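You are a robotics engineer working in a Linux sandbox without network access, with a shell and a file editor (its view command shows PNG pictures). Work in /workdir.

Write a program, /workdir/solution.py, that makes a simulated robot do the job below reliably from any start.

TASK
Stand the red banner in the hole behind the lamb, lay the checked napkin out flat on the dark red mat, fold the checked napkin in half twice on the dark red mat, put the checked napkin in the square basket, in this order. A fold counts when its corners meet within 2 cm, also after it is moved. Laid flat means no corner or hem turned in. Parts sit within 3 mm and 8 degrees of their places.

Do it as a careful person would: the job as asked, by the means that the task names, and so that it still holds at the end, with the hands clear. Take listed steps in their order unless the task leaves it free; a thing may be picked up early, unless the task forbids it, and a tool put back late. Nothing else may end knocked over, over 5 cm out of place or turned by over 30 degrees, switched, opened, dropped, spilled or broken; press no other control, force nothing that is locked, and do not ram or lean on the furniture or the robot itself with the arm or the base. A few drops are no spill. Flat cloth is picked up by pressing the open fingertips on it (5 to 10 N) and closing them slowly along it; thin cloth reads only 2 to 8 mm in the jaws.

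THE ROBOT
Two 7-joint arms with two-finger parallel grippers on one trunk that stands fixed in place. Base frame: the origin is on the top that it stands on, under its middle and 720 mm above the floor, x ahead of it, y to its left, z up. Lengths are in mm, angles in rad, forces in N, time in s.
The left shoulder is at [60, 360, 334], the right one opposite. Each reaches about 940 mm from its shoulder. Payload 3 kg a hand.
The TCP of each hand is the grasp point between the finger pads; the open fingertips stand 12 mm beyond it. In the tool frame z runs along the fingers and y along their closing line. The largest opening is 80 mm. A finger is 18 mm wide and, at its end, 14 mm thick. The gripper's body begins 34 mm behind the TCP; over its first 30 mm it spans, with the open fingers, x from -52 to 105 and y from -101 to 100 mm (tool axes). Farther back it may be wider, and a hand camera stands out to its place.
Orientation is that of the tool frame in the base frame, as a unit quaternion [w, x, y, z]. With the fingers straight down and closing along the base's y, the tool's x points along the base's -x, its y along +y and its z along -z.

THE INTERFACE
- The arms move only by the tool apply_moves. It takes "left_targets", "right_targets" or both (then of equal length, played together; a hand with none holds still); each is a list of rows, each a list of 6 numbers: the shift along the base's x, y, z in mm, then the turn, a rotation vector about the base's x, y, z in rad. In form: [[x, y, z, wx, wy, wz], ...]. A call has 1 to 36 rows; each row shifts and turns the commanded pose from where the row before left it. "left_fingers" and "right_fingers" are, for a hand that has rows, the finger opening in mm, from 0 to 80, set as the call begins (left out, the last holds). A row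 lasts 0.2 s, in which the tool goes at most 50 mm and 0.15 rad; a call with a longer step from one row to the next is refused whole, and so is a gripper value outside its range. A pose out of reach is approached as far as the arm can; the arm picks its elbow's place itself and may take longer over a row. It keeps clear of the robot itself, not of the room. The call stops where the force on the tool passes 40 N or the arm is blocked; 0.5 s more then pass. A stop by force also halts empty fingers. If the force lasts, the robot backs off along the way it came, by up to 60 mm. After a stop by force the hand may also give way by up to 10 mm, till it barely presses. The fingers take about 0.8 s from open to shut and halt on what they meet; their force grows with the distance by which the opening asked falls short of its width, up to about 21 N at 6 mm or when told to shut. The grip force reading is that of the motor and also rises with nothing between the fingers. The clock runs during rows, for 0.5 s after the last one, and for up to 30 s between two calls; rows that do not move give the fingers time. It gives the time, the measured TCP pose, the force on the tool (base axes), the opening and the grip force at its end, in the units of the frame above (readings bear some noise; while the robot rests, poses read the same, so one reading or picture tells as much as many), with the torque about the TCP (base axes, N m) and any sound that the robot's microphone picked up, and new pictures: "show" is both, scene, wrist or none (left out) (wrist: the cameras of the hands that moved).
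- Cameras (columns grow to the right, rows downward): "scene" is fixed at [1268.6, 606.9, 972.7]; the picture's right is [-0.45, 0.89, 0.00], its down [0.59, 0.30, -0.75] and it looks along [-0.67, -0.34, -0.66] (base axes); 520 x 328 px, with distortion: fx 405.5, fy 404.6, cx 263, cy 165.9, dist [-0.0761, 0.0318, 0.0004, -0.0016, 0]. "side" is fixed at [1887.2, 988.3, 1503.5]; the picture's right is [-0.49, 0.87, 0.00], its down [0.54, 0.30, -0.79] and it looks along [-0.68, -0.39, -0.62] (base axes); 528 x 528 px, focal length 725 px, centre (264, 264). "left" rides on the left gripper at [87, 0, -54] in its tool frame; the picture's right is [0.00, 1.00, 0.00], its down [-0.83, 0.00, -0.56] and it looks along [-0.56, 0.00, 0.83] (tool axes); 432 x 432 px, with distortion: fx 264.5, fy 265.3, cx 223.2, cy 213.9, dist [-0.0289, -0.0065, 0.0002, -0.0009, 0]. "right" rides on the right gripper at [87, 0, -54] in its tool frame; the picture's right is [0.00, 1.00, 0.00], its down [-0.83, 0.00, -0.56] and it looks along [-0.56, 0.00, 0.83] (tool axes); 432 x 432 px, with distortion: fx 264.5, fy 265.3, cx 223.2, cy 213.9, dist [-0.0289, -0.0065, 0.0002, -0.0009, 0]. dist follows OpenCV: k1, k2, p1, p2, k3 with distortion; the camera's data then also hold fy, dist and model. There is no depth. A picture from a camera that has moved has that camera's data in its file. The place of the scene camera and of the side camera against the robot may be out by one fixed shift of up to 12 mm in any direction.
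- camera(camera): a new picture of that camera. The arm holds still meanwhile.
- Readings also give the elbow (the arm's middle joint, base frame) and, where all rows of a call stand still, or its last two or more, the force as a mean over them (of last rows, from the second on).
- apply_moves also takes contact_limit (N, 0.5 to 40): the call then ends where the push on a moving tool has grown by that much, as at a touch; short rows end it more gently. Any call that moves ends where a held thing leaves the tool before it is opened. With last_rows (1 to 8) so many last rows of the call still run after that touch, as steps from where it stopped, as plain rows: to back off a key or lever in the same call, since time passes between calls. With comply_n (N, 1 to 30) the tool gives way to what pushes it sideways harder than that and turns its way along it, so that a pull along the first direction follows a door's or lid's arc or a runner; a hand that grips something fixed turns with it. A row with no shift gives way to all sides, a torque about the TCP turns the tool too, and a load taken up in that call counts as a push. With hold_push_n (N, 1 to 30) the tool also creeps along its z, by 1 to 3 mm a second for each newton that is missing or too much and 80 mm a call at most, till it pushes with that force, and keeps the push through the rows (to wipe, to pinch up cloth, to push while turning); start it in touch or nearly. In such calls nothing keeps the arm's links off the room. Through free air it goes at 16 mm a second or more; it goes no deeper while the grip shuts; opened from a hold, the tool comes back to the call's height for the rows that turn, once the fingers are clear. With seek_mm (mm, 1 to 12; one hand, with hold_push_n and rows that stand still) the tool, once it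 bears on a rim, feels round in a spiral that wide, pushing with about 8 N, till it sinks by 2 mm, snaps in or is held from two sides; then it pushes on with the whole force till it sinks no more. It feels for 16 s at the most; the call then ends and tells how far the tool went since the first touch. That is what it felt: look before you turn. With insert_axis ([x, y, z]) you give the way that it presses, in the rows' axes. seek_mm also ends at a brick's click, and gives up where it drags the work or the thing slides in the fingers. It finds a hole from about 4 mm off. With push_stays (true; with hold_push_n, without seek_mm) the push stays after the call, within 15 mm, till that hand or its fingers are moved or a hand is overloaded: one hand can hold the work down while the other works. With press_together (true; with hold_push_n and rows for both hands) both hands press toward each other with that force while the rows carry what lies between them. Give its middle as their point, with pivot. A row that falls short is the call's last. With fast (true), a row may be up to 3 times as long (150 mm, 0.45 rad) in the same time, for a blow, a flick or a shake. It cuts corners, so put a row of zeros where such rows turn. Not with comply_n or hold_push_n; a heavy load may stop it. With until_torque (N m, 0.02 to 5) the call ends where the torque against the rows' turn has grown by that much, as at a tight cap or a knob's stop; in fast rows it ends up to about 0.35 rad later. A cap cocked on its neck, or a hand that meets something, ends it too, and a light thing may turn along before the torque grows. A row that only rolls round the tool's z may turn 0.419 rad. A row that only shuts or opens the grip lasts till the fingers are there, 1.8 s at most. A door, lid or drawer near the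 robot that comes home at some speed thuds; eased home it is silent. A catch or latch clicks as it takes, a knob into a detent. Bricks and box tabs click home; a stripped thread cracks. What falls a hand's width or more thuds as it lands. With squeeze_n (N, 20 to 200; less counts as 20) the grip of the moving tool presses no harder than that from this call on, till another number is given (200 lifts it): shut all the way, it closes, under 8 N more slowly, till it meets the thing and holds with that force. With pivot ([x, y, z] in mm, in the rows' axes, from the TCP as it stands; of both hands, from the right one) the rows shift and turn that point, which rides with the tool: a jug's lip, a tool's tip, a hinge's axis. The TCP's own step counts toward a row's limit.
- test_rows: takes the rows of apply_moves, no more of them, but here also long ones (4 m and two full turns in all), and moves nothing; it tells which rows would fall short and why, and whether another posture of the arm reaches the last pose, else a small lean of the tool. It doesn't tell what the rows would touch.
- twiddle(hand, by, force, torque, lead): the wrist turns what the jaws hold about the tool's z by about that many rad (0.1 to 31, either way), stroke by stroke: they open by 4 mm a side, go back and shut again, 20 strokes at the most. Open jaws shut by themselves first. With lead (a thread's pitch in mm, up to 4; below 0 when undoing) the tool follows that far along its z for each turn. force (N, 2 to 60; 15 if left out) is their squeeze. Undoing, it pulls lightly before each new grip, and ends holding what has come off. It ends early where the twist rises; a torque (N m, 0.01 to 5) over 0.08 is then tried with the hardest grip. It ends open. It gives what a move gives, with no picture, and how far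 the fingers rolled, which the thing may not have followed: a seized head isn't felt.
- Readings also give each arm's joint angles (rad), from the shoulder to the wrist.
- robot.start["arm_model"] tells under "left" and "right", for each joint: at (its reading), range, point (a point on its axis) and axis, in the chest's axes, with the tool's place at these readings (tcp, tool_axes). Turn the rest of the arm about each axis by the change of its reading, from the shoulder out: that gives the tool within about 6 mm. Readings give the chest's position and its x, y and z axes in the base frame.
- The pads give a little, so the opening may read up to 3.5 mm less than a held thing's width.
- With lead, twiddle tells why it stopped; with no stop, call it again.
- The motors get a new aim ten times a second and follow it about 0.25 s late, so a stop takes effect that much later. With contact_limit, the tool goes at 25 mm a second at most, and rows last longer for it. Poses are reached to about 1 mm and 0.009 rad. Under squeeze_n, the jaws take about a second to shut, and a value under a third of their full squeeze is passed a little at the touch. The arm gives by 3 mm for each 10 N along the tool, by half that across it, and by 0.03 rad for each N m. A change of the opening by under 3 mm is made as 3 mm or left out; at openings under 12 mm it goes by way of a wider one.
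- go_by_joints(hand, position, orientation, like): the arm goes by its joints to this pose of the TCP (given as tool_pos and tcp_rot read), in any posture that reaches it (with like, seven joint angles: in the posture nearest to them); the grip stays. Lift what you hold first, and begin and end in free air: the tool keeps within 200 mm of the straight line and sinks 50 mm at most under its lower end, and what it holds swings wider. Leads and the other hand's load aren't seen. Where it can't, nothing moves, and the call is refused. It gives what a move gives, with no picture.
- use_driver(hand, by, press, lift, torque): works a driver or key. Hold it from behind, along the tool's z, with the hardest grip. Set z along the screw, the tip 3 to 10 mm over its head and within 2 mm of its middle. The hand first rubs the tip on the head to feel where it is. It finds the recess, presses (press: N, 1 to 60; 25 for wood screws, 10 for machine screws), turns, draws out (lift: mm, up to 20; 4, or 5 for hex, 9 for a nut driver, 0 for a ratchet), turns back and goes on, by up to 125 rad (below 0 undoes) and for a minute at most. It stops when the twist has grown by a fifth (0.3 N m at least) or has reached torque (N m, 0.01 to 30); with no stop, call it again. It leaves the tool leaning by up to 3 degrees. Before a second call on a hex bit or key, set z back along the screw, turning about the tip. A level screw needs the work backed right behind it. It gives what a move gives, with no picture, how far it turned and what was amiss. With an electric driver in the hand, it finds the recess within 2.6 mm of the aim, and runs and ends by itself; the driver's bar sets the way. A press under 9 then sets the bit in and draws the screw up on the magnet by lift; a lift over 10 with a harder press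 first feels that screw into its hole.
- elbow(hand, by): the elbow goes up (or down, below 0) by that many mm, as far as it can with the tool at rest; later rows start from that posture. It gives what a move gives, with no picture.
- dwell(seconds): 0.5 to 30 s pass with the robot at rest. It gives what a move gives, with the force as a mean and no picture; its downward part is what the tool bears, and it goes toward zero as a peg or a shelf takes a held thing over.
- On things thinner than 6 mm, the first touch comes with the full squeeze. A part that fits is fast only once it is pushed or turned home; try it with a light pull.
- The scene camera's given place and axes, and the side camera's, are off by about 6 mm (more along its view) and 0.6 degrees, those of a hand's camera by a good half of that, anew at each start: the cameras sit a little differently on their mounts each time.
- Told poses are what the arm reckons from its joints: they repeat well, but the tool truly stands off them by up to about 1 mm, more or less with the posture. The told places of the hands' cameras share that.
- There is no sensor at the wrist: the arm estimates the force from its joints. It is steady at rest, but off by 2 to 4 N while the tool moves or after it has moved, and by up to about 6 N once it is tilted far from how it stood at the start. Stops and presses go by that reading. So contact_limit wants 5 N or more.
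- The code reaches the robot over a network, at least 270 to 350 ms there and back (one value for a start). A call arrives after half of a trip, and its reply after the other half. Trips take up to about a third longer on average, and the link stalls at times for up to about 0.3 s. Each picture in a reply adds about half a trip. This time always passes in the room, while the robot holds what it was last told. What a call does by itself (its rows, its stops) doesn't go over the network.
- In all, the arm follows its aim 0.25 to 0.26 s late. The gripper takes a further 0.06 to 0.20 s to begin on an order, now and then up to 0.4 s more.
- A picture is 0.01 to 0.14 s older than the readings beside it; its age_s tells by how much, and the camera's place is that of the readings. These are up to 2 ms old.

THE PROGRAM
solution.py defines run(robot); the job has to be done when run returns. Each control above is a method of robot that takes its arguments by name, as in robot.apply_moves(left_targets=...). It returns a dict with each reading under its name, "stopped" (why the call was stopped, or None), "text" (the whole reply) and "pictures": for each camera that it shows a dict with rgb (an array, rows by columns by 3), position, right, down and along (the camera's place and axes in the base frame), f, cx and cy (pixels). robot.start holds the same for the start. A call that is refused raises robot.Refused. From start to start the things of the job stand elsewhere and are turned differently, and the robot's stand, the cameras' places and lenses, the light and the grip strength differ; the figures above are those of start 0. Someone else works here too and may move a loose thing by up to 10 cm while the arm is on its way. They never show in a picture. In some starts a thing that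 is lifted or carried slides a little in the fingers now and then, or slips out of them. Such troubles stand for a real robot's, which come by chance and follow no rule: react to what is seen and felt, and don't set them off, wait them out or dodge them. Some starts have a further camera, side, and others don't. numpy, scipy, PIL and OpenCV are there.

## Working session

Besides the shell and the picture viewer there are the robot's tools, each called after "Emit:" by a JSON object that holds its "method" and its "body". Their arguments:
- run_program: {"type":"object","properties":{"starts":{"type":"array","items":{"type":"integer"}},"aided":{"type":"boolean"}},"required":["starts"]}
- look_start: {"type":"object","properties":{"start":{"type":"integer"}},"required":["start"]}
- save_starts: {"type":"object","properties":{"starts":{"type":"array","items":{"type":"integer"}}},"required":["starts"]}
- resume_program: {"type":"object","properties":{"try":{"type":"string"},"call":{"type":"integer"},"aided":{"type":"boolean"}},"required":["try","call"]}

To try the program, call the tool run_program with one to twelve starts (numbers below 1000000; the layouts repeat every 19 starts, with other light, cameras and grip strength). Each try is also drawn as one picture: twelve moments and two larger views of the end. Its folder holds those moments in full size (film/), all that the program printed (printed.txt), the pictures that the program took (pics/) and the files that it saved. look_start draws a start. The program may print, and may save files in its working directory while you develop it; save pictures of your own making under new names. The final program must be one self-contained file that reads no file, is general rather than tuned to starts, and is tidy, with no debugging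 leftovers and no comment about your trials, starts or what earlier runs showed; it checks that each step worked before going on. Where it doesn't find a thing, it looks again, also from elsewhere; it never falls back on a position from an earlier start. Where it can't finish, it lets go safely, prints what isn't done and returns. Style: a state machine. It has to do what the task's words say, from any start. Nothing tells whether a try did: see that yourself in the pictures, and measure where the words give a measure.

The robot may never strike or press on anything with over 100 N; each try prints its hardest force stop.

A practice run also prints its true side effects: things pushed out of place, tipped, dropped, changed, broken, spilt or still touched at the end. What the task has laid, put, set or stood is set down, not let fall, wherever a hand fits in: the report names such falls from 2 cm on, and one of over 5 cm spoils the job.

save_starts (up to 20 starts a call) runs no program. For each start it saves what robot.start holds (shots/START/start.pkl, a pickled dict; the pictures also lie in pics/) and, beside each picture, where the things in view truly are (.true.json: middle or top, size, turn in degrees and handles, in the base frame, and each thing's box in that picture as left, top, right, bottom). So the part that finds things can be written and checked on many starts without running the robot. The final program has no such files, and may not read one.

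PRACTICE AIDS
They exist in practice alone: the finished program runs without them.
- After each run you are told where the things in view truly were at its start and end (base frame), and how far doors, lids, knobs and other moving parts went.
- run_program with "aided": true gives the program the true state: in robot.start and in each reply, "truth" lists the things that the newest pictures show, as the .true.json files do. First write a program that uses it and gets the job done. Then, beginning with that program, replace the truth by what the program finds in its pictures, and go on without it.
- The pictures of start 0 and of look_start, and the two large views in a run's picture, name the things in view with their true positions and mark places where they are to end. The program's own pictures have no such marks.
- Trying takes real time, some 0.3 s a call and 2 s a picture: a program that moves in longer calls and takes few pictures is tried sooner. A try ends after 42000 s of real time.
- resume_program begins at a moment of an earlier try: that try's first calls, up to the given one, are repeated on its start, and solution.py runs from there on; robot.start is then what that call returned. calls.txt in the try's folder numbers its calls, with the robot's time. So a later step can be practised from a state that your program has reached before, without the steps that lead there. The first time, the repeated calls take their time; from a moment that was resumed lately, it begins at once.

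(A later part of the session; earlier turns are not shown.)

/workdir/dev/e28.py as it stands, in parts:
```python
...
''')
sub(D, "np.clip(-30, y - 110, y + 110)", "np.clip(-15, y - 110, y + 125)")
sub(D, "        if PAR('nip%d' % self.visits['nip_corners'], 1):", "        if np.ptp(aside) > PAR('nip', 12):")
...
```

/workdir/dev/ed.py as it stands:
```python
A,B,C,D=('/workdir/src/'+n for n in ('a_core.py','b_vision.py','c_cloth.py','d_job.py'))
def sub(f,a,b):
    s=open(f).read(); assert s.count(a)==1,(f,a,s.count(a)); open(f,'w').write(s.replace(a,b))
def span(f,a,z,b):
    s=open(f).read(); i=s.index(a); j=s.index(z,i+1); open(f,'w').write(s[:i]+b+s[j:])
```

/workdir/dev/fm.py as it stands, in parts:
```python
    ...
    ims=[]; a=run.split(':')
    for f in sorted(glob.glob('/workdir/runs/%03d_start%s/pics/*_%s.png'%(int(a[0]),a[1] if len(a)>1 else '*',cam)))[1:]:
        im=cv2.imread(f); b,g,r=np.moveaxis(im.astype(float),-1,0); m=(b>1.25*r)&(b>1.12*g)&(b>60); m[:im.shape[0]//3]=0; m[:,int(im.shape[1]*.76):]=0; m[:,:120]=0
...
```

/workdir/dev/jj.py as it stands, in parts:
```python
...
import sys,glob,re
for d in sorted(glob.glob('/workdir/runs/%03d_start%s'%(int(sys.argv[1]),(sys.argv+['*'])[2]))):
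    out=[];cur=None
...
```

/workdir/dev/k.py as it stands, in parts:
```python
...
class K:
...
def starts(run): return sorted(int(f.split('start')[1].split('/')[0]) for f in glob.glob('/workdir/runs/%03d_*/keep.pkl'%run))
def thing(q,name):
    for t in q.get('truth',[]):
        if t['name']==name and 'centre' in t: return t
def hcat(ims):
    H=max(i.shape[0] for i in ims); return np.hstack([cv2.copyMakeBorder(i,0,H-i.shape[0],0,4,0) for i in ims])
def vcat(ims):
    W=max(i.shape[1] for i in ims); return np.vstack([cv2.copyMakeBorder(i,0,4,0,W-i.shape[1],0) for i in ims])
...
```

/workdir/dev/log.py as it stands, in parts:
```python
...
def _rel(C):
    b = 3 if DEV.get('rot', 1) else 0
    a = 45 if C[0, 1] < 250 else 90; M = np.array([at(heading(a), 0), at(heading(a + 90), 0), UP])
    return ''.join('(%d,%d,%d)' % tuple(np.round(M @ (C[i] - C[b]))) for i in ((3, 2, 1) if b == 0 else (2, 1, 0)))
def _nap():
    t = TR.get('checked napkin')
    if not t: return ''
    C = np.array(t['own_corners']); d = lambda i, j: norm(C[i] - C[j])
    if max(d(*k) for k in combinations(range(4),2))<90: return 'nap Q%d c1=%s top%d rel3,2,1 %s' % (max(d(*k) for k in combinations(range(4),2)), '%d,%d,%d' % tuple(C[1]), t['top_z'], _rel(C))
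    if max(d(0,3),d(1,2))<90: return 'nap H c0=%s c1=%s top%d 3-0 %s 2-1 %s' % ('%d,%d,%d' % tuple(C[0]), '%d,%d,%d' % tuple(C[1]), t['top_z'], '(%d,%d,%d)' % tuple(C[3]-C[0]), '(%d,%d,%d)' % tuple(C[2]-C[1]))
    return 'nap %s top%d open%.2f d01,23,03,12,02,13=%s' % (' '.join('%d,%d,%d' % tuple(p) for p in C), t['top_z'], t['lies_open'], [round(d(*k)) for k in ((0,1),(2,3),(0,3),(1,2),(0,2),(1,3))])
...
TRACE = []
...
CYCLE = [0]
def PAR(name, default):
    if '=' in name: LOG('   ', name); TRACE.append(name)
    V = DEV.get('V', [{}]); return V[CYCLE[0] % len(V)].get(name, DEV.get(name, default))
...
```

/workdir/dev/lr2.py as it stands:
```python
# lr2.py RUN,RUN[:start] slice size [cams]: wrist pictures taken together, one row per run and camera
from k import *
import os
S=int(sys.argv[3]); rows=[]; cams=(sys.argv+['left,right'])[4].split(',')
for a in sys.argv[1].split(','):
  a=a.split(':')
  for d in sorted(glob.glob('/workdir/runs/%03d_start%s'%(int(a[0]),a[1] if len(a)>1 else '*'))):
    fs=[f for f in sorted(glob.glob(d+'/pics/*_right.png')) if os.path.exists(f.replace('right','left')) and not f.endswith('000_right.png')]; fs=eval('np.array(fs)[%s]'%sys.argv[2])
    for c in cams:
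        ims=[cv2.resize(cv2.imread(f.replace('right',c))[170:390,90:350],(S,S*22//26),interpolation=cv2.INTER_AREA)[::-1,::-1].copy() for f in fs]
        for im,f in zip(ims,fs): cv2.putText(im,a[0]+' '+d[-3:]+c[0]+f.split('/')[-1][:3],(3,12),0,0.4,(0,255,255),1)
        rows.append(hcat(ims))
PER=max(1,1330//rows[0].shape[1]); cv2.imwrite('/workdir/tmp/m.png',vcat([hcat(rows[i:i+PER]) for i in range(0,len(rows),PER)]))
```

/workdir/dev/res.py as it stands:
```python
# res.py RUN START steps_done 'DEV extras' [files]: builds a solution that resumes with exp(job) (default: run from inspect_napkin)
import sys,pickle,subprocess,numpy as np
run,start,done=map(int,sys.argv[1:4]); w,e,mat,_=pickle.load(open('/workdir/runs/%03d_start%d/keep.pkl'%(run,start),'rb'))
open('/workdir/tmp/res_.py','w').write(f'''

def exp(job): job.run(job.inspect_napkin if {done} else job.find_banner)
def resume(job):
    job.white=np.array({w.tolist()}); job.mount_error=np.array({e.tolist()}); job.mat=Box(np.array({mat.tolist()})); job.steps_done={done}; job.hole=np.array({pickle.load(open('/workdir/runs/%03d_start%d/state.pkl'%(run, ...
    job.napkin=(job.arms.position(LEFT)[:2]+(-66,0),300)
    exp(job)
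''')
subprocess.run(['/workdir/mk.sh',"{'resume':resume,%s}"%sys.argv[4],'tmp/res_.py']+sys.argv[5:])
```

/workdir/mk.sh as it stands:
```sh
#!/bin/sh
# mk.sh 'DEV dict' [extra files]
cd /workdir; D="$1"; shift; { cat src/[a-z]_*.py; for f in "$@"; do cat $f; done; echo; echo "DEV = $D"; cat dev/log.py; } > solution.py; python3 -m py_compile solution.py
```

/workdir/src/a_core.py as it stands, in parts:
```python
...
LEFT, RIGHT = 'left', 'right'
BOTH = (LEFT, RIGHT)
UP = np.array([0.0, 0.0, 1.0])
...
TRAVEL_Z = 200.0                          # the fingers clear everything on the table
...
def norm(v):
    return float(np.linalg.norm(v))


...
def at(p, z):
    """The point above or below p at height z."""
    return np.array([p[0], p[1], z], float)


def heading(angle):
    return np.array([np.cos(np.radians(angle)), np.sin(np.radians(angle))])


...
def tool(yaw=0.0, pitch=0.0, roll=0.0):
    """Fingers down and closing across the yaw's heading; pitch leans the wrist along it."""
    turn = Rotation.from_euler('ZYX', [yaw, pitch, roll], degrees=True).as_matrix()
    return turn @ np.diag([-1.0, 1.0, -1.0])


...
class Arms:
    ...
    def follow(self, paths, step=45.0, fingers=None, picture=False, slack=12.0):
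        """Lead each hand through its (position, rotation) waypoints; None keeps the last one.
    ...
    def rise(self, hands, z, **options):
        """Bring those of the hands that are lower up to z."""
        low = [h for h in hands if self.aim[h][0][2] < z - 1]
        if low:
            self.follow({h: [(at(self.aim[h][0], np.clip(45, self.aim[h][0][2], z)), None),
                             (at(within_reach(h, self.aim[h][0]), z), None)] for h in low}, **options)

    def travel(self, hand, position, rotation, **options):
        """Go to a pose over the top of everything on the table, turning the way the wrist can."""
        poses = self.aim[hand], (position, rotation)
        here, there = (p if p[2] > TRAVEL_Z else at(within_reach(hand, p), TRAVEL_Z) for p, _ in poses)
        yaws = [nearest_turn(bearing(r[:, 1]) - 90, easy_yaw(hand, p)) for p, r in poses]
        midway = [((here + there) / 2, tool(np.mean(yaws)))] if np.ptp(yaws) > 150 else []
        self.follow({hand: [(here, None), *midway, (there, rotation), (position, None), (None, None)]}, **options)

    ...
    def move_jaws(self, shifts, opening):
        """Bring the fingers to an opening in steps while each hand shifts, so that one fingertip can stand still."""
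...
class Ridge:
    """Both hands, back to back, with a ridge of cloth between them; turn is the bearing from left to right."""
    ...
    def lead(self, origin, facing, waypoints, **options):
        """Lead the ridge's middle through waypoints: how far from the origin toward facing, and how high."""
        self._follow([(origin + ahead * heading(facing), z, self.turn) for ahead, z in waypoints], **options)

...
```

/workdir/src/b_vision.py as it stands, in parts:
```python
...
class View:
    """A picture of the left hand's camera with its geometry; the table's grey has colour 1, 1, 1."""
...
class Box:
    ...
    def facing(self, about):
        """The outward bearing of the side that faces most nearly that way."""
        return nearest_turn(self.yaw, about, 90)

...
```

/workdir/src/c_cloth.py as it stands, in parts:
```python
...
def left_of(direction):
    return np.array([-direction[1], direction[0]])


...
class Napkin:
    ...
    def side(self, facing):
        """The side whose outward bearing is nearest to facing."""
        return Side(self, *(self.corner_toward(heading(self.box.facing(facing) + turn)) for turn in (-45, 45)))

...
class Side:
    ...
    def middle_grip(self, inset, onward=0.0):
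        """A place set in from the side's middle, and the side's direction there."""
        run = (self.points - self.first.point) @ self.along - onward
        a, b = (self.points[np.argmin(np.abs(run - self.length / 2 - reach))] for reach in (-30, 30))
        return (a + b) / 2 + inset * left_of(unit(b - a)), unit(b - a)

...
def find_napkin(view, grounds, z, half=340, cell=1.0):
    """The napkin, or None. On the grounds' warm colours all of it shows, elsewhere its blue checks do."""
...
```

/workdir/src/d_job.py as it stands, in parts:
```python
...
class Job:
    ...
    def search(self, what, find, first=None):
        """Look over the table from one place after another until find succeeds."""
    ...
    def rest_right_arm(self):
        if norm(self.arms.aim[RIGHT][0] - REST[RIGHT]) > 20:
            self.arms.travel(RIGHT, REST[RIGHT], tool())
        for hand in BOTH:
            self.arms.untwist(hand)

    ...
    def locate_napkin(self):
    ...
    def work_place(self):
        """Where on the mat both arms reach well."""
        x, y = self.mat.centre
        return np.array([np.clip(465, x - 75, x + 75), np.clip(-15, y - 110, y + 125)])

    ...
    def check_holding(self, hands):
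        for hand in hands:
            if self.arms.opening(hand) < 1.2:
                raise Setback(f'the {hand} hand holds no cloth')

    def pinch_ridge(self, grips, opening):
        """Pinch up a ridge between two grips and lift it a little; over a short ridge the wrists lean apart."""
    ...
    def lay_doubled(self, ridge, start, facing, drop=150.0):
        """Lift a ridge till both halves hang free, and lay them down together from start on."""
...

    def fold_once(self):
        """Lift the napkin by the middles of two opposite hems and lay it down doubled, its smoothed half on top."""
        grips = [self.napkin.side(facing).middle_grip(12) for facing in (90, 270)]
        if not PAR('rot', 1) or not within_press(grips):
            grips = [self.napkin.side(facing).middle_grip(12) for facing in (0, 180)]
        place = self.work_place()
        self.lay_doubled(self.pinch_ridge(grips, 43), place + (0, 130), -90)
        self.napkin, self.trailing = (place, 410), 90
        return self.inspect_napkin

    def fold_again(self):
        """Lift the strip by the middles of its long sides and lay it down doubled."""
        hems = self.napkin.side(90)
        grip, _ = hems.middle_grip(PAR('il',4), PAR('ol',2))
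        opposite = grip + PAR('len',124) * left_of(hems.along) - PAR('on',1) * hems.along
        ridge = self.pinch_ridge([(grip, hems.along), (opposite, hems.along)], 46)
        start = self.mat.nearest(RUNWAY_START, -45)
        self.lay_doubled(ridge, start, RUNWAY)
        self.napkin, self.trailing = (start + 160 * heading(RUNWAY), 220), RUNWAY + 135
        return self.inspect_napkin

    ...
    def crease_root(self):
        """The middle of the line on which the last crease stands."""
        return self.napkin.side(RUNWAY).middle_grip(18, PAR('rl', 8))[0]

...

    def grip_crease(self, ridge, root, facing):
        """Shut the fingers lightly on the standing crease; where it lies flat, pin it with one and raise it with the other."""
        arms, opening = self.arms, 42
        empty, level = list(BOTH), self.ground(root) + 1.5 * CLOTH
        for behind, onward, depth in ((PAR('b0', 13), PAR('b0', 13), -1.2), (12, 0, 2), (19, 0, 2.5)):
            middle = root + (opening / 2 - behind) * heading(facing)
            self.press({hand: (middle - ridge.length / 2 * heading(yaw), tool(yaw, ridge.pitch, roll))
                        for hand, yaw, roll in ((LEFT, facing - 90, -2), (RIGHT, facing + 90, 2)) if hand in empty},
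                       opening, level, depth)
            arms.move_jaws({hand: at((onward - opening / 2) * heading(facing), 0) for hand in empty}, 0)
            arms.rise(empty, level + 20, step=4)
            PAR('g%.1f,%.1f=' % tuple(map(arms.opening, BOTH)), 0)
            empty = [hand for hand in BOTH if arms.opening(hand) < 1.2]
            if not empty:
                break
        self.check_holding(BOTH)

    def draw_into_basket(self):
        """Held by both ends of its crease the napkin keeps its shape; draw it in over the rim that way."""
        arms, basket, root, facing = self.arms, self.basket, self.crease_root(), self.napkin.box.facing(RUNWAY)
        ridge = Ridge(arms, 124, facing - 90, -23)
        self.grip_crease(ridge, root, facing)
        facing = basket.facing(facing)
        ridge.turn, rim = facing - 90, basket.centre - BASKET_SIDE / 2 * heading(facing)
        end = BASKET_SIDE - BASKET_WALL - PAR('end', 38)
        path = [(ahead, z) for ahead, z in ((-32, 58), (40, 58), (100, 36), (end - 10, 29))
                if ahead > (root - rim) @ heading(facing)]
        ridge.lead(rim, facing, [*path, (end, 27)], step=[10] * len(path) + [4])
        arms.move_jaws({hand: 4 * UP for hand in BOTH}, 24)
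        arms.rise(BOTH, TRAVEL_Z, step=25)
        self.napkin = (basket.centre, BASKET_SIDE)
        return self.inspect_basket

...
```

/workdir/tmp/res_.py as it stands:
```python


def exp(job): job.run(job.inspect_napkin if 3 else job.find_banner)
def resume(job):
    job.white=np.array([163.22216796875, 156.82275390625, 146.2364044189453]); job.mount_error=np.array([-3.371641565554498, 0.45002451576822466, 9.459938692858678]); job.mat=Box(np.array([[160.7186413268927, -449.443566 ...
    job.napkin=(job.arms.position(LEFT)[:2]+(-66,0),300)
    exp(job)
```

View /workdir/tmp/m.png

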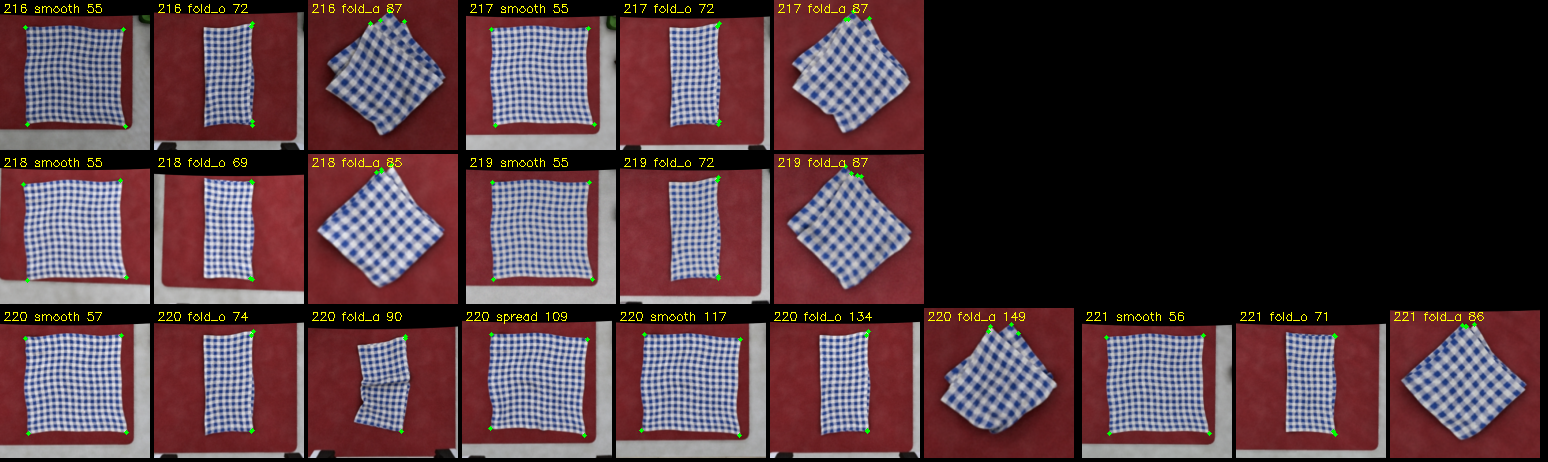

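```bash
cd /workdir; sed -n '/== bring/,/== insp/p' runs/123_start216/log.txt | cut -c1-170 | head -9; sed -n '/== bring/,$p' runs/123_start221/log.txt | grep -vE "lamb|banner|mat" | cut -c1-135 | sed -n '5,14p;17,32p'; grep -E "^ +nap [0-9]" runs/123_start221/log.txt | cut -c1-70 | tail -2;  grep -h untwist runs/123_start21[68]/log.txt
```

```text
== bring_basket after call 90
  #91 t295 l [467.3, 410.2, 66.4] F[0, 0, 1] w23.8 j0.1 
  #92 t297 l [467.6, 409.6, 21.1] F[-2, -1, 1] w23.8 j0.0 
  #93 t298 l [467.6, 409.6, 21.4] F[-1, 0, 0] w5.0 j0.0 
  #94 t306 l [731.9, 109.8, 39.9] F[15, 9, 6] w21.4 j0.1 
  #95 t310 l [698.6, -45.2, 33.6] F[16, 9, 9] w22.1 j0.3 
  #96 t312 l [699.6, -45.1, 34.1] F[0, 0, 1] w44.1 j0.3 | r [520.3, -480.1, 299.8] F[1, 1, -2] w43.8 j0.0 
  #97 t314 l [691.2, -49.7, 82.1] F[0, 0, 1] w44.2 j0.3 
  #98 t315 l [691.5, -49.8, 82.2] F[0, 0, 2] w80.0 j0.3 | r [520.3, -480.0, 299.7] F[0, 0, -1] w79.8 j0.0 
  #99 t327 l [737.0, 108.6, 33.0] F[-1, 2, -3] w5.2 j0.0 
  #100 t331 l [685.8, -38.7, 25.7] F[-1, 2, -2] w5.2 j0.2 
  #101 t332 l [685.9, -38.7, 26.0] F[-2, 2, 0] w20.0 j0.2 
  #102 t334 l [685.1, -37.5, 79.1] F[0, 1, 0] w20.0 j0.2 
== inspect_basket after call 102
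  #103 t340 l [544.8, 85.2, 426.1] F[0, -1, -2] w79.9 j-0.1 
      square basket [615.0, 42.0, 19.0] -137.0 0 [4.0, 34.0]
  #104 t343 l [513.4, -124.4, 211.3] F[-1, 1, 0] w79.9 j-0.0 
   seen share 0.252 box [160. 154.] sides [(148, 4, 103), (151, 6, 93), (145, 2, 88), (153, 2, 90)] corners [[551.0, -129.0], [455.0, -
== draw_into_basket after call 104
  #107 t355 l [450.3, -26.8, 50.3] F[-1, 1, 1] w42.2 j0.2 | r [534.9, -116.8, 50.5] F[0, 0, 1] w41.8 j0.2 
  #108 t358 l [450.1, -26.9, 21.8] F[0, 2, 1] w42.2 j0.2 | r [534.8, -117.7, 21.8] F[0, 0, 0] w41.8 j0.2 
  #109 t360 l [448.5, -28.0, 21.9] F[-1, 1, 0] w28.1 j0.2 | r [533.3, -119.4, 22.0] F[-2, 2, 1] w27.8 j0.2 
      nap Q11 c1=350,-120,17 top32 rel3,2,1 (-5,-4,-4)(-4,-3,4)(-1,0,6)
  #110 t362 l [447.1, -30.1, 22.1] F[-1, 2, 0] w14.1 j0.2 | r [531.3, -121.2, 22.1] F[-1, 2, 1] w14.1 j0.2 
      nap Q10 c1=349,-121,17 top31 rel3,2,1 (-5,-4,-4)(-5,-4,3)(-2,-1,6)
  #111 t364 l [445.0, -32.1, 23.5] F[-1, 2, 2] w2.2 j0.2 | r [529.4, -122.8, 23.0] F[-1, 3, 3] w8.1 j0.2 
      nap Q10 c1=350,-120,17 top30 rel3,2,1 (-6,-3,-2)(-4,-3,2)(-1,-1,7)
  #112 t366 l [445.0, -32.4, 25.8] F[0, 1, 0] w2.2 j0.2 | r [529.3, -123.3, 25.8] F[-3, 2, 1] w6.3 j0.2 
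      nap Q9 c1=350,-120,17 top30 rel3,2,1 (-5,-4,-1)(-4,-3,2)(-1,-1,7)
    g2.2,6.3=
  #113 t372 l [580.7, 91.8, 37.3] F[2, 3, 2] w2.2 j0.3 | r [664.2, 2.8, 48.9] F[-1, 0, 2] w1.9 j0.2 stopped in row 24 (right hand): the
      nap Q12 c1=505,59,13 top58 rel3,2,1 (3,-6,1)(4,-7,4)(8,-7,5)
      square basket [675.0, 133.0, 19.0] -119.0 0 [4.0, 34.0]
  #114 t374 l [580.7, 91.9, 37.0] F[2, 2, 3] w2.2 j0.3 | r [664.1, 2.7, 48.6] F[-6, -1, 9] w1.9 j0.2 
  #115 t376 l [579.3, 91.0, 35.9] F[0, 2, 1] w43.7 j0.3 | r [663.9, 2.8, 48.7] F[-1, -1, -1] w43.3 j0.2 
      nap 627,121,5 332,112,5 333,-188,5 627,-177,5 top12 open1.00 d01
      nap 642,123,5 342,107,5 347,-191,5 643,-181,5 top10 open1.00 d01
  #70 untwist left [0.162, 0.361, 0.948, 2.147, -0.463, 0.813, 1.403] [-0.183, -0.246, 0.298, 2.363, 0.087, 1.018, 0.056]
  #86 untwist right [0.368, -0.213, -0.604, 2.353, -0.147, 0.972, -0.14] [-0.279, -0.176, 0.024, 2.358, 0.005, 0.962, -0.26]
  #84 untwist left [-0.147, 0.077, 0.845, 2.557, -0.122, 0.14, 0.017] [-0.232, -0.253, 0.346, 2.367, 0.098, 1.014, 0.051]
  #116 untwist right [0.466, -0.232, -0.7, 2.353, -0.18, 0.974, -0.117] [-0.276, -0.178, 0.019, 2.358, 0.005, 0.96, -0.262]
```

```bash
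cd /workdir/dev; python3 lr2.py 123:221,123:218 "[1,2,4,5,6,7,8]" 186
```

```text
(no output)
```

View /workdir/tmp/m.png

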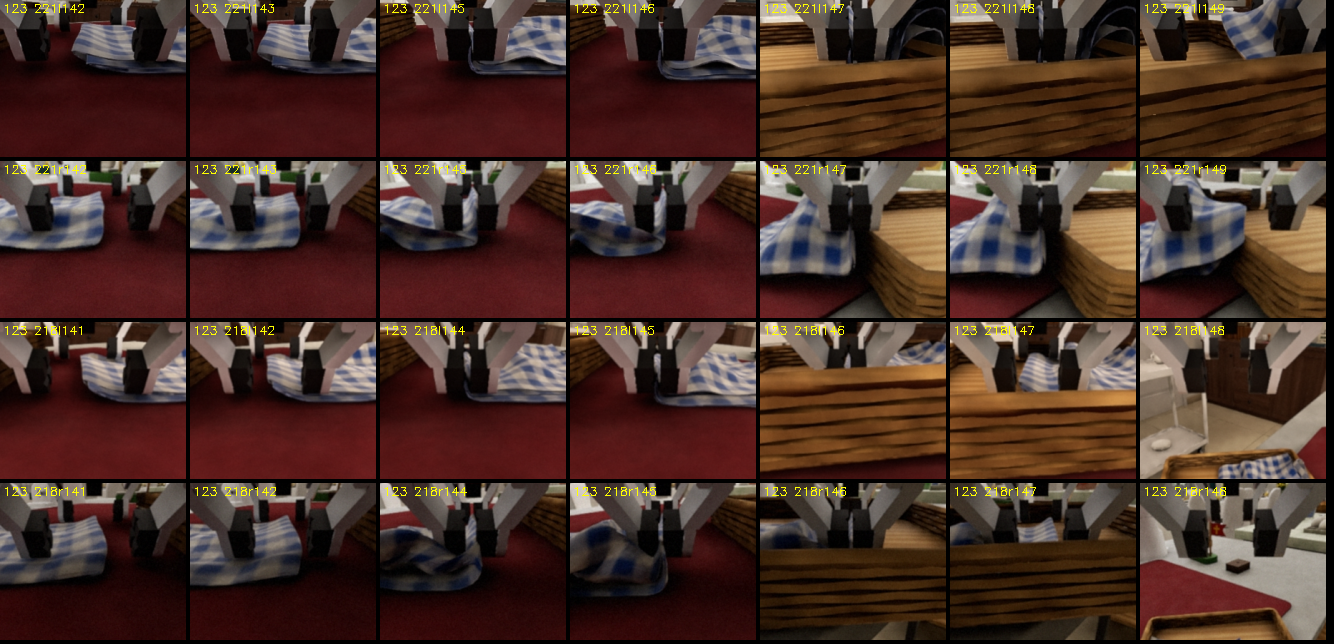

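```bash
cd /workdir; cat > dev/x41.py <<'E'

def peek2(self):
    arms=self.arms; root=self.crease_root()
    P={h:(at(root-(150,150)[h==RIGHT]*heading(yaw)-10*heading(45),34),tool(yaw,-25)) for h,yaw in ((LEFT,-45),(RIGHT,135))}
    for h in BOTH: arms.travel(h,*P[h],fingers=80)
    arms.follow({h:[(None,None)] for h in BOTH},picture=True)
    arms.rise(BOTH,200)
def exp(self):
    STATE[0]='x'; self.napkin=self.locate_napkin(); print(_nap()); peek2(self)
    arms=self.arms; root=self.crease_root()
    arms.travel(RIGHT,at(root+60*heading(-45)+110*heading(0),34),tool(180,-25),fingers=80)
    arms.follow({h:[(None,None)] for h in BOTH},picture=True)
E
python3 dev/res.py 123 221 4 "'rot':0" dev/x41.py
```

```text
(no output)
```

Emit:
{"method": "resume_program", "body": {"try": "123_start221", "call": 86, "aided": true}}

```text
start 221: the program ran to its end; ended at 306 s after 7 calls; force stops 0; side effects: none; picture: runs/124_start221/film.png
truly, at the start (base frame, mm): plaster lamb middle [257.0, 237.0, 40.0], turned 166.0 degrees; easter banner middle [459.0, 201.0, 73.0], turned -88.0 degrees; checked napkin middle [599.0, 322.0, 11.0], its own corners [[504.0, 440.0, 1.0], [507.0, 224.0, 1.0], [690.0, 192.0, 1.0], [683.0, 427.0, 1.0]], 48% lying open; dark red mat top [417.0, -155.0, 4.0], turned -90.0 degrees; square basket top [361.0, 413.0, 5.0], turned -90.0 degrees; square basket middle [361.0, 413.0, 15.0], turned -90.0 degrees; white egg middle [546.0, 742.0, 71.0], turned 0.0 degrees; banner block middle [457.0, 228.0, 12.0], turned -87.0 degrees; dye bowl middle [290.0, 750.0, 80.0], turned 0.0 degrees; white egg middle [494.0, 794.0, 71.0], turned 0.0 degrees; dark red mat middle [417.0, -155.0, 2.0], turned -90.0 degrees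; boiled egg tray middle [520.0, 820.0, 50.0], turned 90.0 degrees; white egg middle [546.0, 846.0, 71.0], turned 0.0 degrees
truly, at the end (base frame, mm): plaster lamb middle [256.0, 237.0, 40.0], turned 166.0 degrees; easter banner middle [325.0, 214.0, 71.0], turned -29.0 degrees; checked napkin middle [451.0, -127.0, 9.0], its own corners [[349.0, -110.0, 5.0], [352.0, -126.0, 8.0], [350.0, -132.0, 8.0], [352.0, -124.0, 5.0]], 27% lying open; dark red mat top [417.0, -155.0, 4.0], turned -90.0 degrees; square basket top [361.0, 413.0, 5.0], turned -90.0 degrees; dark red mat middle [417.0, -155.0, 2.0], turned -90.0 degrees; banner block middle [457.0, 228.0, 12.0], turned -88.0 degrees; square basket middle [361.0, 413.0, 15.0], turned -90.0 degrees
nap Q22 c1=352,-126,8 top36 rel3,2,1 (-8,-12,0)(-15,-16,3)(-9,-13,3)
t=306 real 19
```

```bash
cd /workdir; python3 dev/res.py 123 218 4 "'rot':0" dev/x41.py
```

```text
(no output)
```

Emit:
{"method": "resume_program", "body": {"try": "123_start218", "call": 85, "aided": true}}

```text
start 218: the program ran to its end; ended at 298 s after 7 calls; force stops 0; side effects: none; picture: runs/125_start218/film.png
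truly, at the start (base frame, mm): plaster lamb middle [278.0, 445.0, 40.0], turned 171.0 degrees; easter banner middle [438.0, 410.0, 73.0], turned -93.0 degrees; checked napkin middle [599.0, 522.0, 11.0], its own corners [[504.0, 640.0, 1.0], [507.0, 424.0, 1.0], [690.0, 392.0, 1.0], [683.0, 627.0, 1.0]], 48% lying open; dark red mat top [394.0, 48.0, 4.0], turned -92.0 degrees; square basket top [361.0, 613.0, 5.0], turned -90.0 degrees; dark red mat middle [394.0, 48.0, 2.0], turned -92.0 degrees; banner block middle [439.0, 437.0, 12.0], turned -93.0 degrees; square basket middle [361.0, 613.0, 15.0], turned -90.0 degrees
truly, at the end (base frame, mm): plaster lamb middle [278.0, 445.0, 40.0], turned 171.0 degrees; easter banner middle [348.0, 448.0, 71.0], turned 20.0 degrees; checked napkin middle [453.0, -92.0, 8.0], its own corners [[345.0, -75.0, 5.0], [355.0, -92.0, 10.0], [357.0, -100.0, 11.0], [352.0, -92.0, 5.0]], 28% lying open; dark red mat top [394.0, 48.0, 4.0], turned -92.0 degrees; square basket top [361.0, 613.0, 5.0], turned -90.0 degrees; dark red mat middle [394.0, 48.0, 2.0], turned -92.0 degrees; folded t-shirt middle [376.0, -382.0, 31.0], turned -89.0 degrees; folded t-shirt middle [387.0, -389.0, 10.0], turned -91.0 degrees; small t-shirt middle [369.0, -384.0, 52.0], its own corners (two of the hem, then the upper outer ends) [[479.0, -359.0, 55.0], [476.0, -434.0, 49.0], [397.0, -451.0, 51.0], [400.0, -321.0, 52.0]], the middle of its top edge [480.0, -382.0, 51.0], 29% lying open; banner block middle [439.0, 437.0, 12.0], turned -93.0 degrees
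nap Q28 c1=355,-92,10 top36 rel3,2,1 (-7,-17,0)(-9,-26,6)(-5,-19,5)
t=298 real 17
```

```bash
cd /workdir/dev; python3 lr2.py 124,125 ":" 325
```

```text
(no output)
```

View /workdir/tmp/m.png

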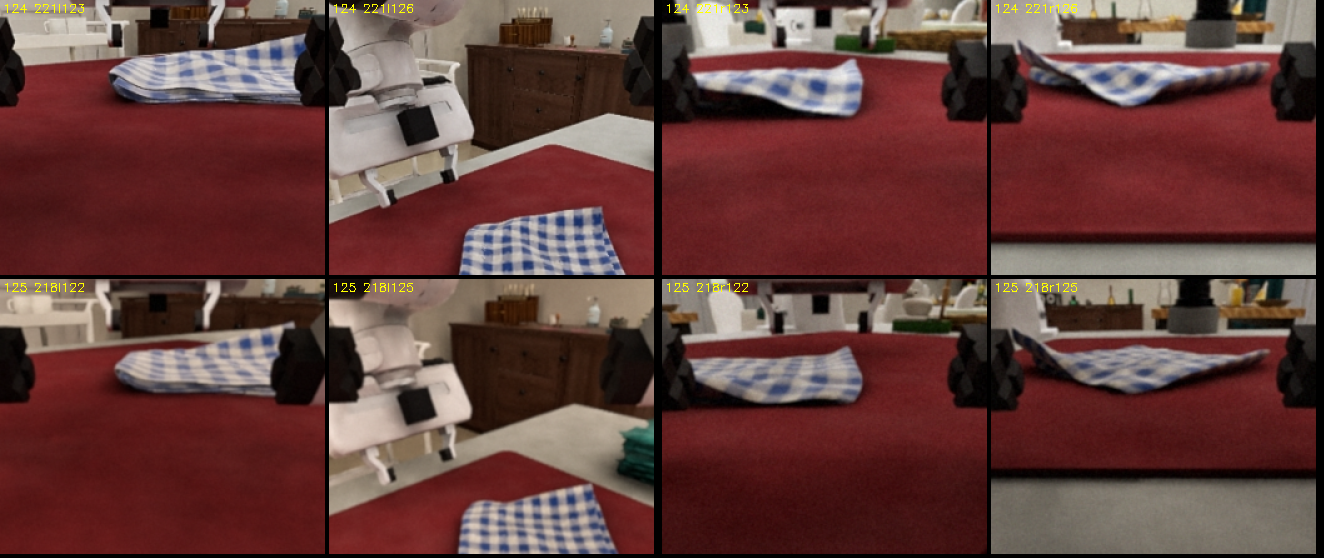

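```bash
cd /workdir/dev; cat > ln.py <<'E'
# ln.py RUN..: shear of the flat napkin, lean of the strip's layers, offsets after fold 2
from k import *
import re
for r in sys.argv[1:]:
  for s in starts(int(r)):
    L=open('/workdir/runs/%03d_start%d/log.txt'%(int(r),s)).read()
    m=re.search(r'== fold_again after call (\d+)',L); m1=re.search(r'== fold_once after call (\d+)',L)
    if not m: continue
    k=K(int(r),s); Q={n:q for n,st,q in k.keep}; c=int(m.group(1)); q=Q[c]
    sh=0
    if m1:
        F=np.array(thing(Q[int(m1.group(1))],'checked napkin')['own_corners']); sh=norm(F[0]-F[2])-norm(F[1]-F[3])
    N=find_napkin(View(q,k.white,k.err),[k.mat],5.3); C=np.array(thing(q,'checked napkin')['own_corners'])[:,:2]
    cr=N.side(270); mid=(cr.first.point+cr.second.point)/2; ax=np.array([cr.along,left_of(cr.along)]); P=(C-mid)@ax.T
    h=N.side(90); hm=(h.middle_grip(0)[0]-mid)@ax.T; cm=(cr.middle_grip(0)[0]-mid)@ax.T
    res=re.search(r'nap (Q\d+).*rel3,2,1 (\S+)',L[m.end():])
    print(s,'diag%+3d'%sh,'lean01 %4.1f 32 %4.1f'%((P[0,0]+P[1,0])/2,(P[2,0]+P[3,0])/2),'y',P[:,1].round().astype(int),'hem',hm.round().astype(int),'bow %d'%cm[1],*(res.groups() if res else ()))
E
python3 ln.py 101 106 112 | cut -c1-130; python3 ln.py 123 | grep -E "^(218|221)"
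```

```text
190 diag+14 lean01 11.9 32  3.9 y [152 150 145 146] hem [  7 152] bow 2 Q29 (-9,-13,0)
191 diag+12 lean01  8.5 32  2.0 y [151 148 145 144] hem [  6 152] bow 1 Q29 (-10,-13,0)
192 diag+16 lean01 14.3 32  7.8 y [152 149 148 146] hem [ 10 152] bow 2 Q27 (-8,-13,0)
193 diag+12 lean01 10.0 32  4.6 y [153 152 146 146] hem [  9 153] bow 3 Q13 (-1,-5,1)
194 diag+14 lean01  9.8 32  4.3 y [150 146 145 144] hem [  7 153] bow 2 Q13 (-5,-13,0)
195 diag+15 lean01 32.9 32 19.8 y [111 151 145 115] hem [ 22 144] bow -3 Q22 (10,15,0)
196 diag+11 lean01  8.5 32  2.0 y [153 149 147 146] hem [  8 155] bow 3 Q16 (-6,-15,0)
197 diag+17 lean01 12.1 32  5.1 y [153 149 149 147] hem [  8 154] bow 3 Q16 (-6,-14,0)
198 diag+14 lean01  7.9 32  1.4 y [152 149 147 147] hem [  7 153] bow 3 Q20 (-6,-9,0)
199 diag +7 lean01  8.4 32  4.5 y [153 150 143 145] hem [  8 151] bow 1 Q20 (0,-6,1)
200 diag+13 lean01 12.4 32  6.9 y [154 151 148 146] hem [  9 153] bow 2 Q20 (-6,-6,0)
201 diag+12 lean01  7.5 32  0.0 y [150 149 144 146] hem [  8 152] bow 2 Q17 (-2,-10,1)
202 diag+13 lean01 11.9 32  5.9 y [151 151 146 145] hem [  8 152] bow 2 Q13 (-2,-5,0)
204 diag+12 lean01 10.3 32  3.8 y [151 147 144 144] hem [  7 151] bow 2 Q22 (-5,-9,0)
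205 diag+14 lean01  8.9 32  2.4 y [151 151 148 143] hem [  6 153] bow 2 Q21 (-4,-8,0)
206 diag+14 lean01  7.8 32  2.4 y [152 150 148 145] hem [  8 152] bow 2 Q24 (-5,-9,1)
207 diag+12 lean01 10.0 32  3.6 y [155 152 147 148] hem [  8 152] bow 2 Q25 (-6,-10,0)
208 diag+14 lean01 11.7 32  4.7 y [153 150 148 146] hem [ 10 153] bow 2 Q20 (-6,-2,0)(-16,13,0)(-11,11,7)
209 diag+17 lean01 13.3 32  9.0 y [137 150 148 121] hem [ 12 143] bow -6 Q22 (-6,-15,1)(-9,8,0)(-4,3,9)
210 diag+15 lean01 29.7 32 12.2 y [112 149 143 126] hem [ 18 145] bow -4 Q46 (9,30,0)(1,28,2)(23,40,0)
211 diag+12 lean01  9.4 32  2.9 y [153 152 147 148] hem [  8 153] bow 2 Q18 (-6,-11,0)(-15,6,0)(-10,6,1)
212 diag+24 lean01 20.4 32 14.3 y [139 143 144 126] hem [ 19 145] bow -3 Q21 (-6,-6,0)(-13,11,0)(-5,4,19)
213 diag+18 lean01 12.7 32  4.7 y [153 149 148 145] hem [  8 151] bow 1 Q24 (-4,-10,1)(-8,-9,3)(12,-1,15)
214 diag+19 lean01 12.4 32  2.9 y [154 153 152 147] hem [  8 155] bow 3 Q17 (-5,-13,1)(-16,-1,2)(-6,-1,9)
215 diag+11 lean01  7.7 32  2.8 y [152 149 147 145] hem [  7 152] bow 2 Q70 (-7,62,0)(-13,69,1)(-15,45,4)
218 diag +8 lean01  8.3 32  5.4 y [151 148 145 144] hem [  7 152] bow 2 Q28 (-7,-17,0)(-9,-26,6)(-5,-19,5)
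221 diag+14 lean01 11.2 32  4.7 y [153 151 149 147] hem [  8 152] bow 3 Q22 (-8,-12,0)(-15,-16,3)(-9,-13,3)
```

```bash
cd /workdir/dev; cat > e29.py <<'E'
from ed import *
sub(D, "np.clip(-15, y - 110, y + 125)", "np.clip(-30, y - 110, y + 110)")
span(D, "    def fold_once(", "    def fold_again(", '''    def fold_once(self):
        """Lift the napkin by the middles of two opposite hems and lay it down doubled."""
        ridge = self.pinch_ridge([self.napkin.side(facing).middle_grip(12) for facing in (0, 180)], 43)
        place = self.work_place()
        self.lay_doubled(ridge, place + (0, 145), -90)
        self.napkin, self.trailing = (place, 410), 90
        return self.inspect_napkin

''')
span(D, "    def grip_crease(", "    def draw_into_basket(", '''    def grip_crease(self, ridge, root, facing):
        """The left hand lifts the end of the crease that stands open, so that the right hand can take the flat one."""
        arms, opening, ground = self.arms, 42, self.ground(root)
        ahead, aside = heading(facing), heading(facing + 90)
        places = {LEFT: root + (opening / 2 - PAR('bl', 13)) * ahead + PAR('sl', 66) * aside,
                  RIGHT: root + (opening / 2 - PAR('br', 8)) * ahead - PAR('sr', 60) * aside}
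        for hand, yaw in zip(BOTH, (facing - 90, facing + 90)):
            arms.travel(hand, at(places[hand], TRAVEL_Z), tool(yaw, ridge.pitch), fingers=opening)
        arms.follow({hand: [(at(places[hand], ground + 55), None)] * 2 for hand in BOTH})
        for hand, draw, z in ((LEFT, 8, 18), (RIGHT, PAR('dr', 15), PAR('zr', 18))):
            arms.follow({hand: [(at(places[hand], ground + z), None)] * 2}, step=5)
            arms.move_jaws({hand: at(-draw * ahead, 0)}, 0)
            PAR('g%.1f=' % arms.opening(hand), 0)
            self.check_holding([hand])
            arms.rise([hand], PAR('lift', 76), step=6)

''')
s=open('log.py').read().replace("DEV.get('rot', 1)","DEV.get('rot', 0)"); open('log.py','w').write(s)
E
PYTHONPATH=. python3 e29.py; cd ..; cat > dev/x42.py <<'E'

def exp(self):
    arms = self.arms; STATE[0]='y'
    def say(tag):
        STATE[0]='y'; self.rest_right_arm(); self.napkin=self.locate_napkin(); print(tag,*TRACE,_nap()[4:].replace('rel3,2,1',''),self.napkin.box.size.round()); TRACE.clear()
    say('start')
    for k,v in enumerate(DEV['V']):
        CYCLE[0]=k; root,facing=self.crease_root(),self.napkin.box.facing(45); ridge=Ridge(arms,124,facing-90,-23); STATE[0]='x' if k==0 else 'y'
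        try:
            self.grip_crease(ridge,root,facing); STATE[0]='y'
            ridge.lead(root,facing,[(10,76),(40,36),(50,25),(60,23)],step=[8,8,8,4])
        except Setback as e: print(e)
        arms.move_jaws({h: 4*UP for h in BOTH}, 24); arms.rise(BOTH,200,step=25)
        self.napkin=(root-10*heading(45),220)
        say(str(v))
E
cat > dev/wr.py <<'E'
# wr.py RUN,RUN[:start] cam slice size: one camera's pictures, upright and cropped
from k import *
S=int(sys.argv[4]); rows=[]
for a in sys.argv[1].split(','):
  a=a.split(':')
  for d in sorted(glob.glob('/workdir/runs/%03d_start%s'%(int(a[0]),a[1] if len(a)>1 else '*'))):
    fs=[f for f in sorted(glob.glob(d+'/pics/*_%s.png'%sys.argv[2])) if '/000_' not in f]; fs=eval('np.array(fs)[%s]'%sys.argv[3])
    ims=[cv2.resize(cv2.imread(f)[170:370,90:350],(S,S*20//26),interpolation=cv2.INTER_AREA)[::-1,::-1].copy() for f in fs]
    for im,f in zip(ims,fs): cv2.putText(im,a[0]+' '+d[-3:]+' '+f.split('/')[-1][:3],(3,12),0,0.4,(0,255,255),1)
    if ims: rows.append(hcat(ims))
PER=max(1,1330//rows[0].shape[1]); cv2.imwrite('/workdir/tmp/m.png',vcat([hcat(rows[i:i+PER]) for i in range(0,len(rows),PER)]))
E
python3 dev/res.py 123 221 4 "'pics':['x'],'V':[{},{}]" dev/x42.py
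```

```text
(no output)
```

Emit:
{"method": "resume_program", "body": {"try": "123_start221", "call": 86, "aided": true}}

```text
start 221: the program ran to its end; ended at 397 s after 41 calls; force stops 0; side effects: none; picture: runs/126_start221/film.png
truly, at the start (base frame, mm): plaster lamb middle [257.0, 237.0, 40.0], turned 166.0 degrees; easter banner middle [459.0, 201.0, 73.0], turned -88.0 degrees; checked napkin middle [599.0, 322.0, 11.0], its own corners [[504.0, 440.0, 1.0], [507.0, 224.0, 1.0], [690.0, 192.0, 1.0], [683.0, 427.0, 1.0]], 48% lying open; dark red mat top [417.0, -155.0, 4.0], turned -90.0 degrees; square basket top [361.0, 413.0, 5.0], turned -90.0 degrees; square basket middle [361.0, 413.0, 15.0], turned -90.0 degrees; white egg middle [546.0, 742.0, 71.0], turned 0.0 degrees; banner block middle [457.0, 228.0, 12.0], turned -87.0 degrees; dye bowl middle [290.0, 750.0, 80.0], turned 0.0 degrees; white egg middle [494.0, 794.0, 71.0], turned 0.0 degrees; dark red mat middle [417.0, -155.0, 2.0], turned -90.0 degrees; boiled egg tray middle [520.0, 820.0, 50.0], turned 90.0 degrees; white egg middle [546.0, 846.0, 71.0], turned 0.0 degrees
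truly, at the end (base frame, mm): plaster lamb middle [256.0, 237.0, 40.0], turned 166.0 degrees; easter banner middle [325.0, 214.0, 71.0], turned -29.0 degrees; checked napkin middle [546.0, -34.0, 9.0], its own corners [[439.0, -52.0, 5.0], [452.0, -61.0, 7.0], [452.0, -63.0, 7.0], [447.0, -58.0, 6.0]], 27% lying open; dark red mat top [417.0, -155.0, 4.0], turned -90.0 degrees; square basket top [361.0, 413.0, 5.0], turned -90.0 degrees; dark red mat middle [417.0, -155.0, 2.0], turned -90.0 degrees; small t-shirt middle [369.0, -584.0, 52.0], its own corners (two of the hem, then the upper outer ends) [[479.0, -559.0, 55.0], [476.0, -634.0, 49.0], [397.0, -651.0, 51.0], [400.0, -521.0, 52.0]], the middle of its top edge [480.0, -582.0, 51.0], 29% lying open; folded t-shirt middle [376.0, -582.0, 31.0], turned -89.0 degrees; folded t-shirt middle [387.0, -589.0, 10.0], turned -91.0 degrees; banner block middle [457.0, 228.0, 12.0], turned -88.0 degrees
start Q22 c1=352,-126,8 top36  (-8,-12,0)(-15,-16,3)(-9,-13,3) [159. 161.]
{} g1.9= g3.3= Ul Q15 c1=400,-92,7 top31  (0,-10,1)(-2,-15,2)(1,-12,2) [165. 154.]
{} g1.5= g3.0= Ul Q17 c1=452,-61,7 top27  (1,-10,1)(1,-17,2)(3,-16,2) [168. 150.]
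t=396 real 259
```

```bash
cd /workdir; python3 dev/res.py 123 218 4 "'pics':['x'],'V':[{},{}]" dev/x42.py
```

```text
(no output)
```

Emit:
{"method": "resume_program", "body": {"try": "123_start218", "call": 85, "aided": true}}

```text
start 218: the program ran to its end; ended at 388 s after 42 calls; force stops 0; side effects: none; picture: runs/127_start218/film.png
truly, at the start (base frame, mm): plaster lamb middle [278.0, 445.0, 40.0], turned 171.0 degrees; easter banner middle [438.0, 410.0, 73.0], turned -93.0 degrees; checked napkin middle [599.0, 522.0, 11.0], its own corners [[504.0, 640.0, 1.0], [507.0, 424.0, 1.0], [690.0, 392.0, 1.0], [683.0, 627.0, 1.0]], 48% lying open; dark red mat top [394.0, 48.0, 4.0], turned -92.0 degrees; square basket top [361.0, 613.0, 5.0], turned -90.0 degrees; dark red mat middle [394.0, 48.0, 2.0], turned -92.0 degrees; banner block middle [439.0, 437.0, 12.0], turned -93.0 degrees; square basket middle [361.0, 613.0, 15.0], turned -90.0 degrees
truly, at the end (base frame, mm): plaster lamb middle [278.0, 445.0, 40.0], turned 171.0 degrees; easter banner middle [348.0, 448.0, 71.0], turned 20.0 degrees; checked napkin middle [554.0, 0.0, 11.0], its own corners [[441.0, -15.0, 5.0], [466.0, -35.0, 9.0], [469.0, -38.0, 9.0], [453.0, -25.0, 5.0]], 26% lying open; dark red mat top [394.0, 48.0, 4.0], turned -92.0 degrees; square basket top [361.0, 613.0, 5.0], turned -90.0 degrees; dark red mat middle [394.0, 48.0, 2.0], turned -92.0 degrees; small t-shirt middle [369.0, -384.0, 52.0], its own corners (two of the hem, then the upper outer ends) [[479.0, -359.0, 55.0], [476.0, -434.0, 49.0], [397.0, -451.0, 51.0], [400.0, -321.0, 52.0]], the middle of its top edge [480.0, -382.0, 51.0], 29% lying open; folded t-shirt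 middle [376.0, -382.0, 31.0], turned -89.0 degrees; folded t-shirt middle [387.0, -389.0, 10.0], turned -91.0 degrees
start Q28 c1=355,-92,10 top36  (-7,-17,0)(-9,-26,6)(-5,-19,5) [159. 171.]
{} g2.2= g2.9= Ul Q31 c1=414,-61,10 top34  (-1,-16,0)(-2,-30,6)(1,-24,5) [177. 155.]
{} g3.2= g2.5= Ul Ur Q36 c1=466,-35,9 top35  (1,-16,0)(4,-36,4)(4,-32,4) [180. 153.]
t=388 real 239
```

```bash
cd /workdir/dev; python3 wr.py 126,127 right 1: 216
```

```text
(no output)
```

View /workdir/tmp/m.png

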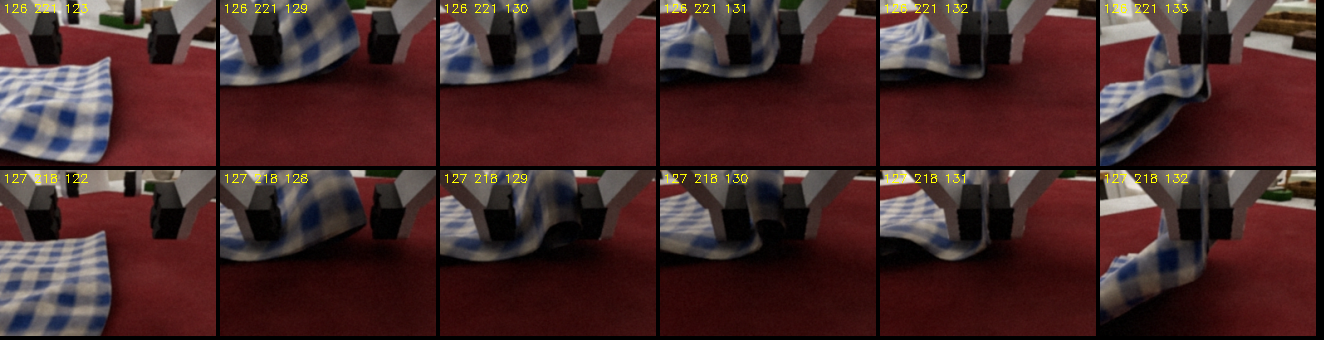

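```bash
cd /workdir; python3 dev/res.py 123 221 4 "'V':[{'dr':24},{'dr':21,'br':2},{'dr':24,'zr':24,'lift':86}]" dev/x42.py
```

```text
(no output)
```

Emit:
{"method": "resume_program", "body": {"try": "123_start221", "call": 86, "aided": true}}

```text
start 221: the program ran to its end; ended at 424 s after 53 calls; force stops 0; side effects: none; picture: runs/128_start221/film.png
truly, at the start (base frame, mm): plaster lamb middle [257.0, 237.0, 40.0], turned 166.0 degrees; easter banner middle [459.0, 201.0, 73.0], turned -88.0 degrees; checked napkin middle [599.0, 322.0, 11.0], its own corners [[504.0, 440.0, 1.0], [507.0, 224.0, 1.0], [690.0, 192.0, 1.0], [683.0, 427.0, 1.0]], 48% lying open; dark red mat top [417.0, -155.0, 4.0], turned -90.0 degrees; square basket top [361.0, 413.0, 5.0], turned -90.0 degrees; square basket middle [361.0, 413.0, 15.0], turned -90.0 degrees; white egg middle [546.0, 742.0, 71.0], turned 0.0 degrees; banner block middle [457.0, 228.0, 12.0], turned -87.0 degrees; dye bowl middle [290.0, 750.0, 80.0], turned 0.0 degrees; white egg middle [494.0, 794.0, 71.0], turned 0.0 degrees; dark red mat middle [417.0, -155.0, 2.0], turned -90.0 degrees; boiled egg tray middle [520.0, 820.0, 50.0], turned 90.0 degrees; white egg middle [546.0, 846.0, 71.0], turned 0.0 degrees
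truly, at the end (base frame, mm): plaster lamb middle [256.0, 237.0, 40.0], turned 166.0 degrees; easter banner middle [325.0, 214.0, 71.0], turned -29.0 degrees; checked napkin middle [542.0, -40.0, 9.0], its own corners [[432.0, -55.0, 5.0], [451.0, -50.0, 11.0], [449.0, -69.0, 10.0], [441.0, -60.0, 6.0]], 26% lying open; dark red mat top [417.0, -155.0, 4.0], turned -90.0 degrees; square basket top [361.0, 413.0, 5.0], turned -90.0 degrees; dark red mat middle [417.0, -155.0, 2.0], turned -90.0 degrees; small t-shirt middle [369.0, -584.0, 52.0], its own corners (two of the hem, then the upper outer ends) [[479.0, -559.0, 55.0], [476.0, -634.0, 49.0], [397.0, -651.0, 51.0], [400.0, -521.0, 52.0]], the middle of its top edge [480.0, -582.0, 51.0], 29% lying open; folded t-shirt middle [376.0, -582.0, 31.0], turned -89.0 degrees; folded t-shirt middle [387.0, -589.0, 10.0], turned -91.0 degrees; banner block middle [457.0, 228.0, 12.0], turned -88.0 degrees
start Q22 c1=352,-126,8 top36  (-8,-12,0)(-15,-16,3)(-9,-13,3) [159. 161.]
{'dr': 24} g1.9= g3.3= Ul Q17 c1=403,-100,7 top35  (-1,-11,1)(-3,-17,2)(-2,-16,2) [169. 153.]
{'dr': 21, 'br': 2} g1.9= g3.3= Ul Q22 c1=451,-50,11 top30  (3,-10,1)(2,-22,5)(17,-10,6) [163. 156.]
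the left hand holds no cloth
{'dr': 24, 'zr': 24, 'lift': 86} g0.0= Q22 c1=451,-50,11 top30  (3,-10,1)(2,-22,5)(17,-10,6) [164. 156.]
t=423 real 226
```

```bash
cd /workdir; python3 dev/res.py 123 218 4 "'V':[{'dr':24,'zr':24,'lift':86},{'dr':28},{'dr':21,'br':2}]" dev/x42.py
```

```text
(no output)
```

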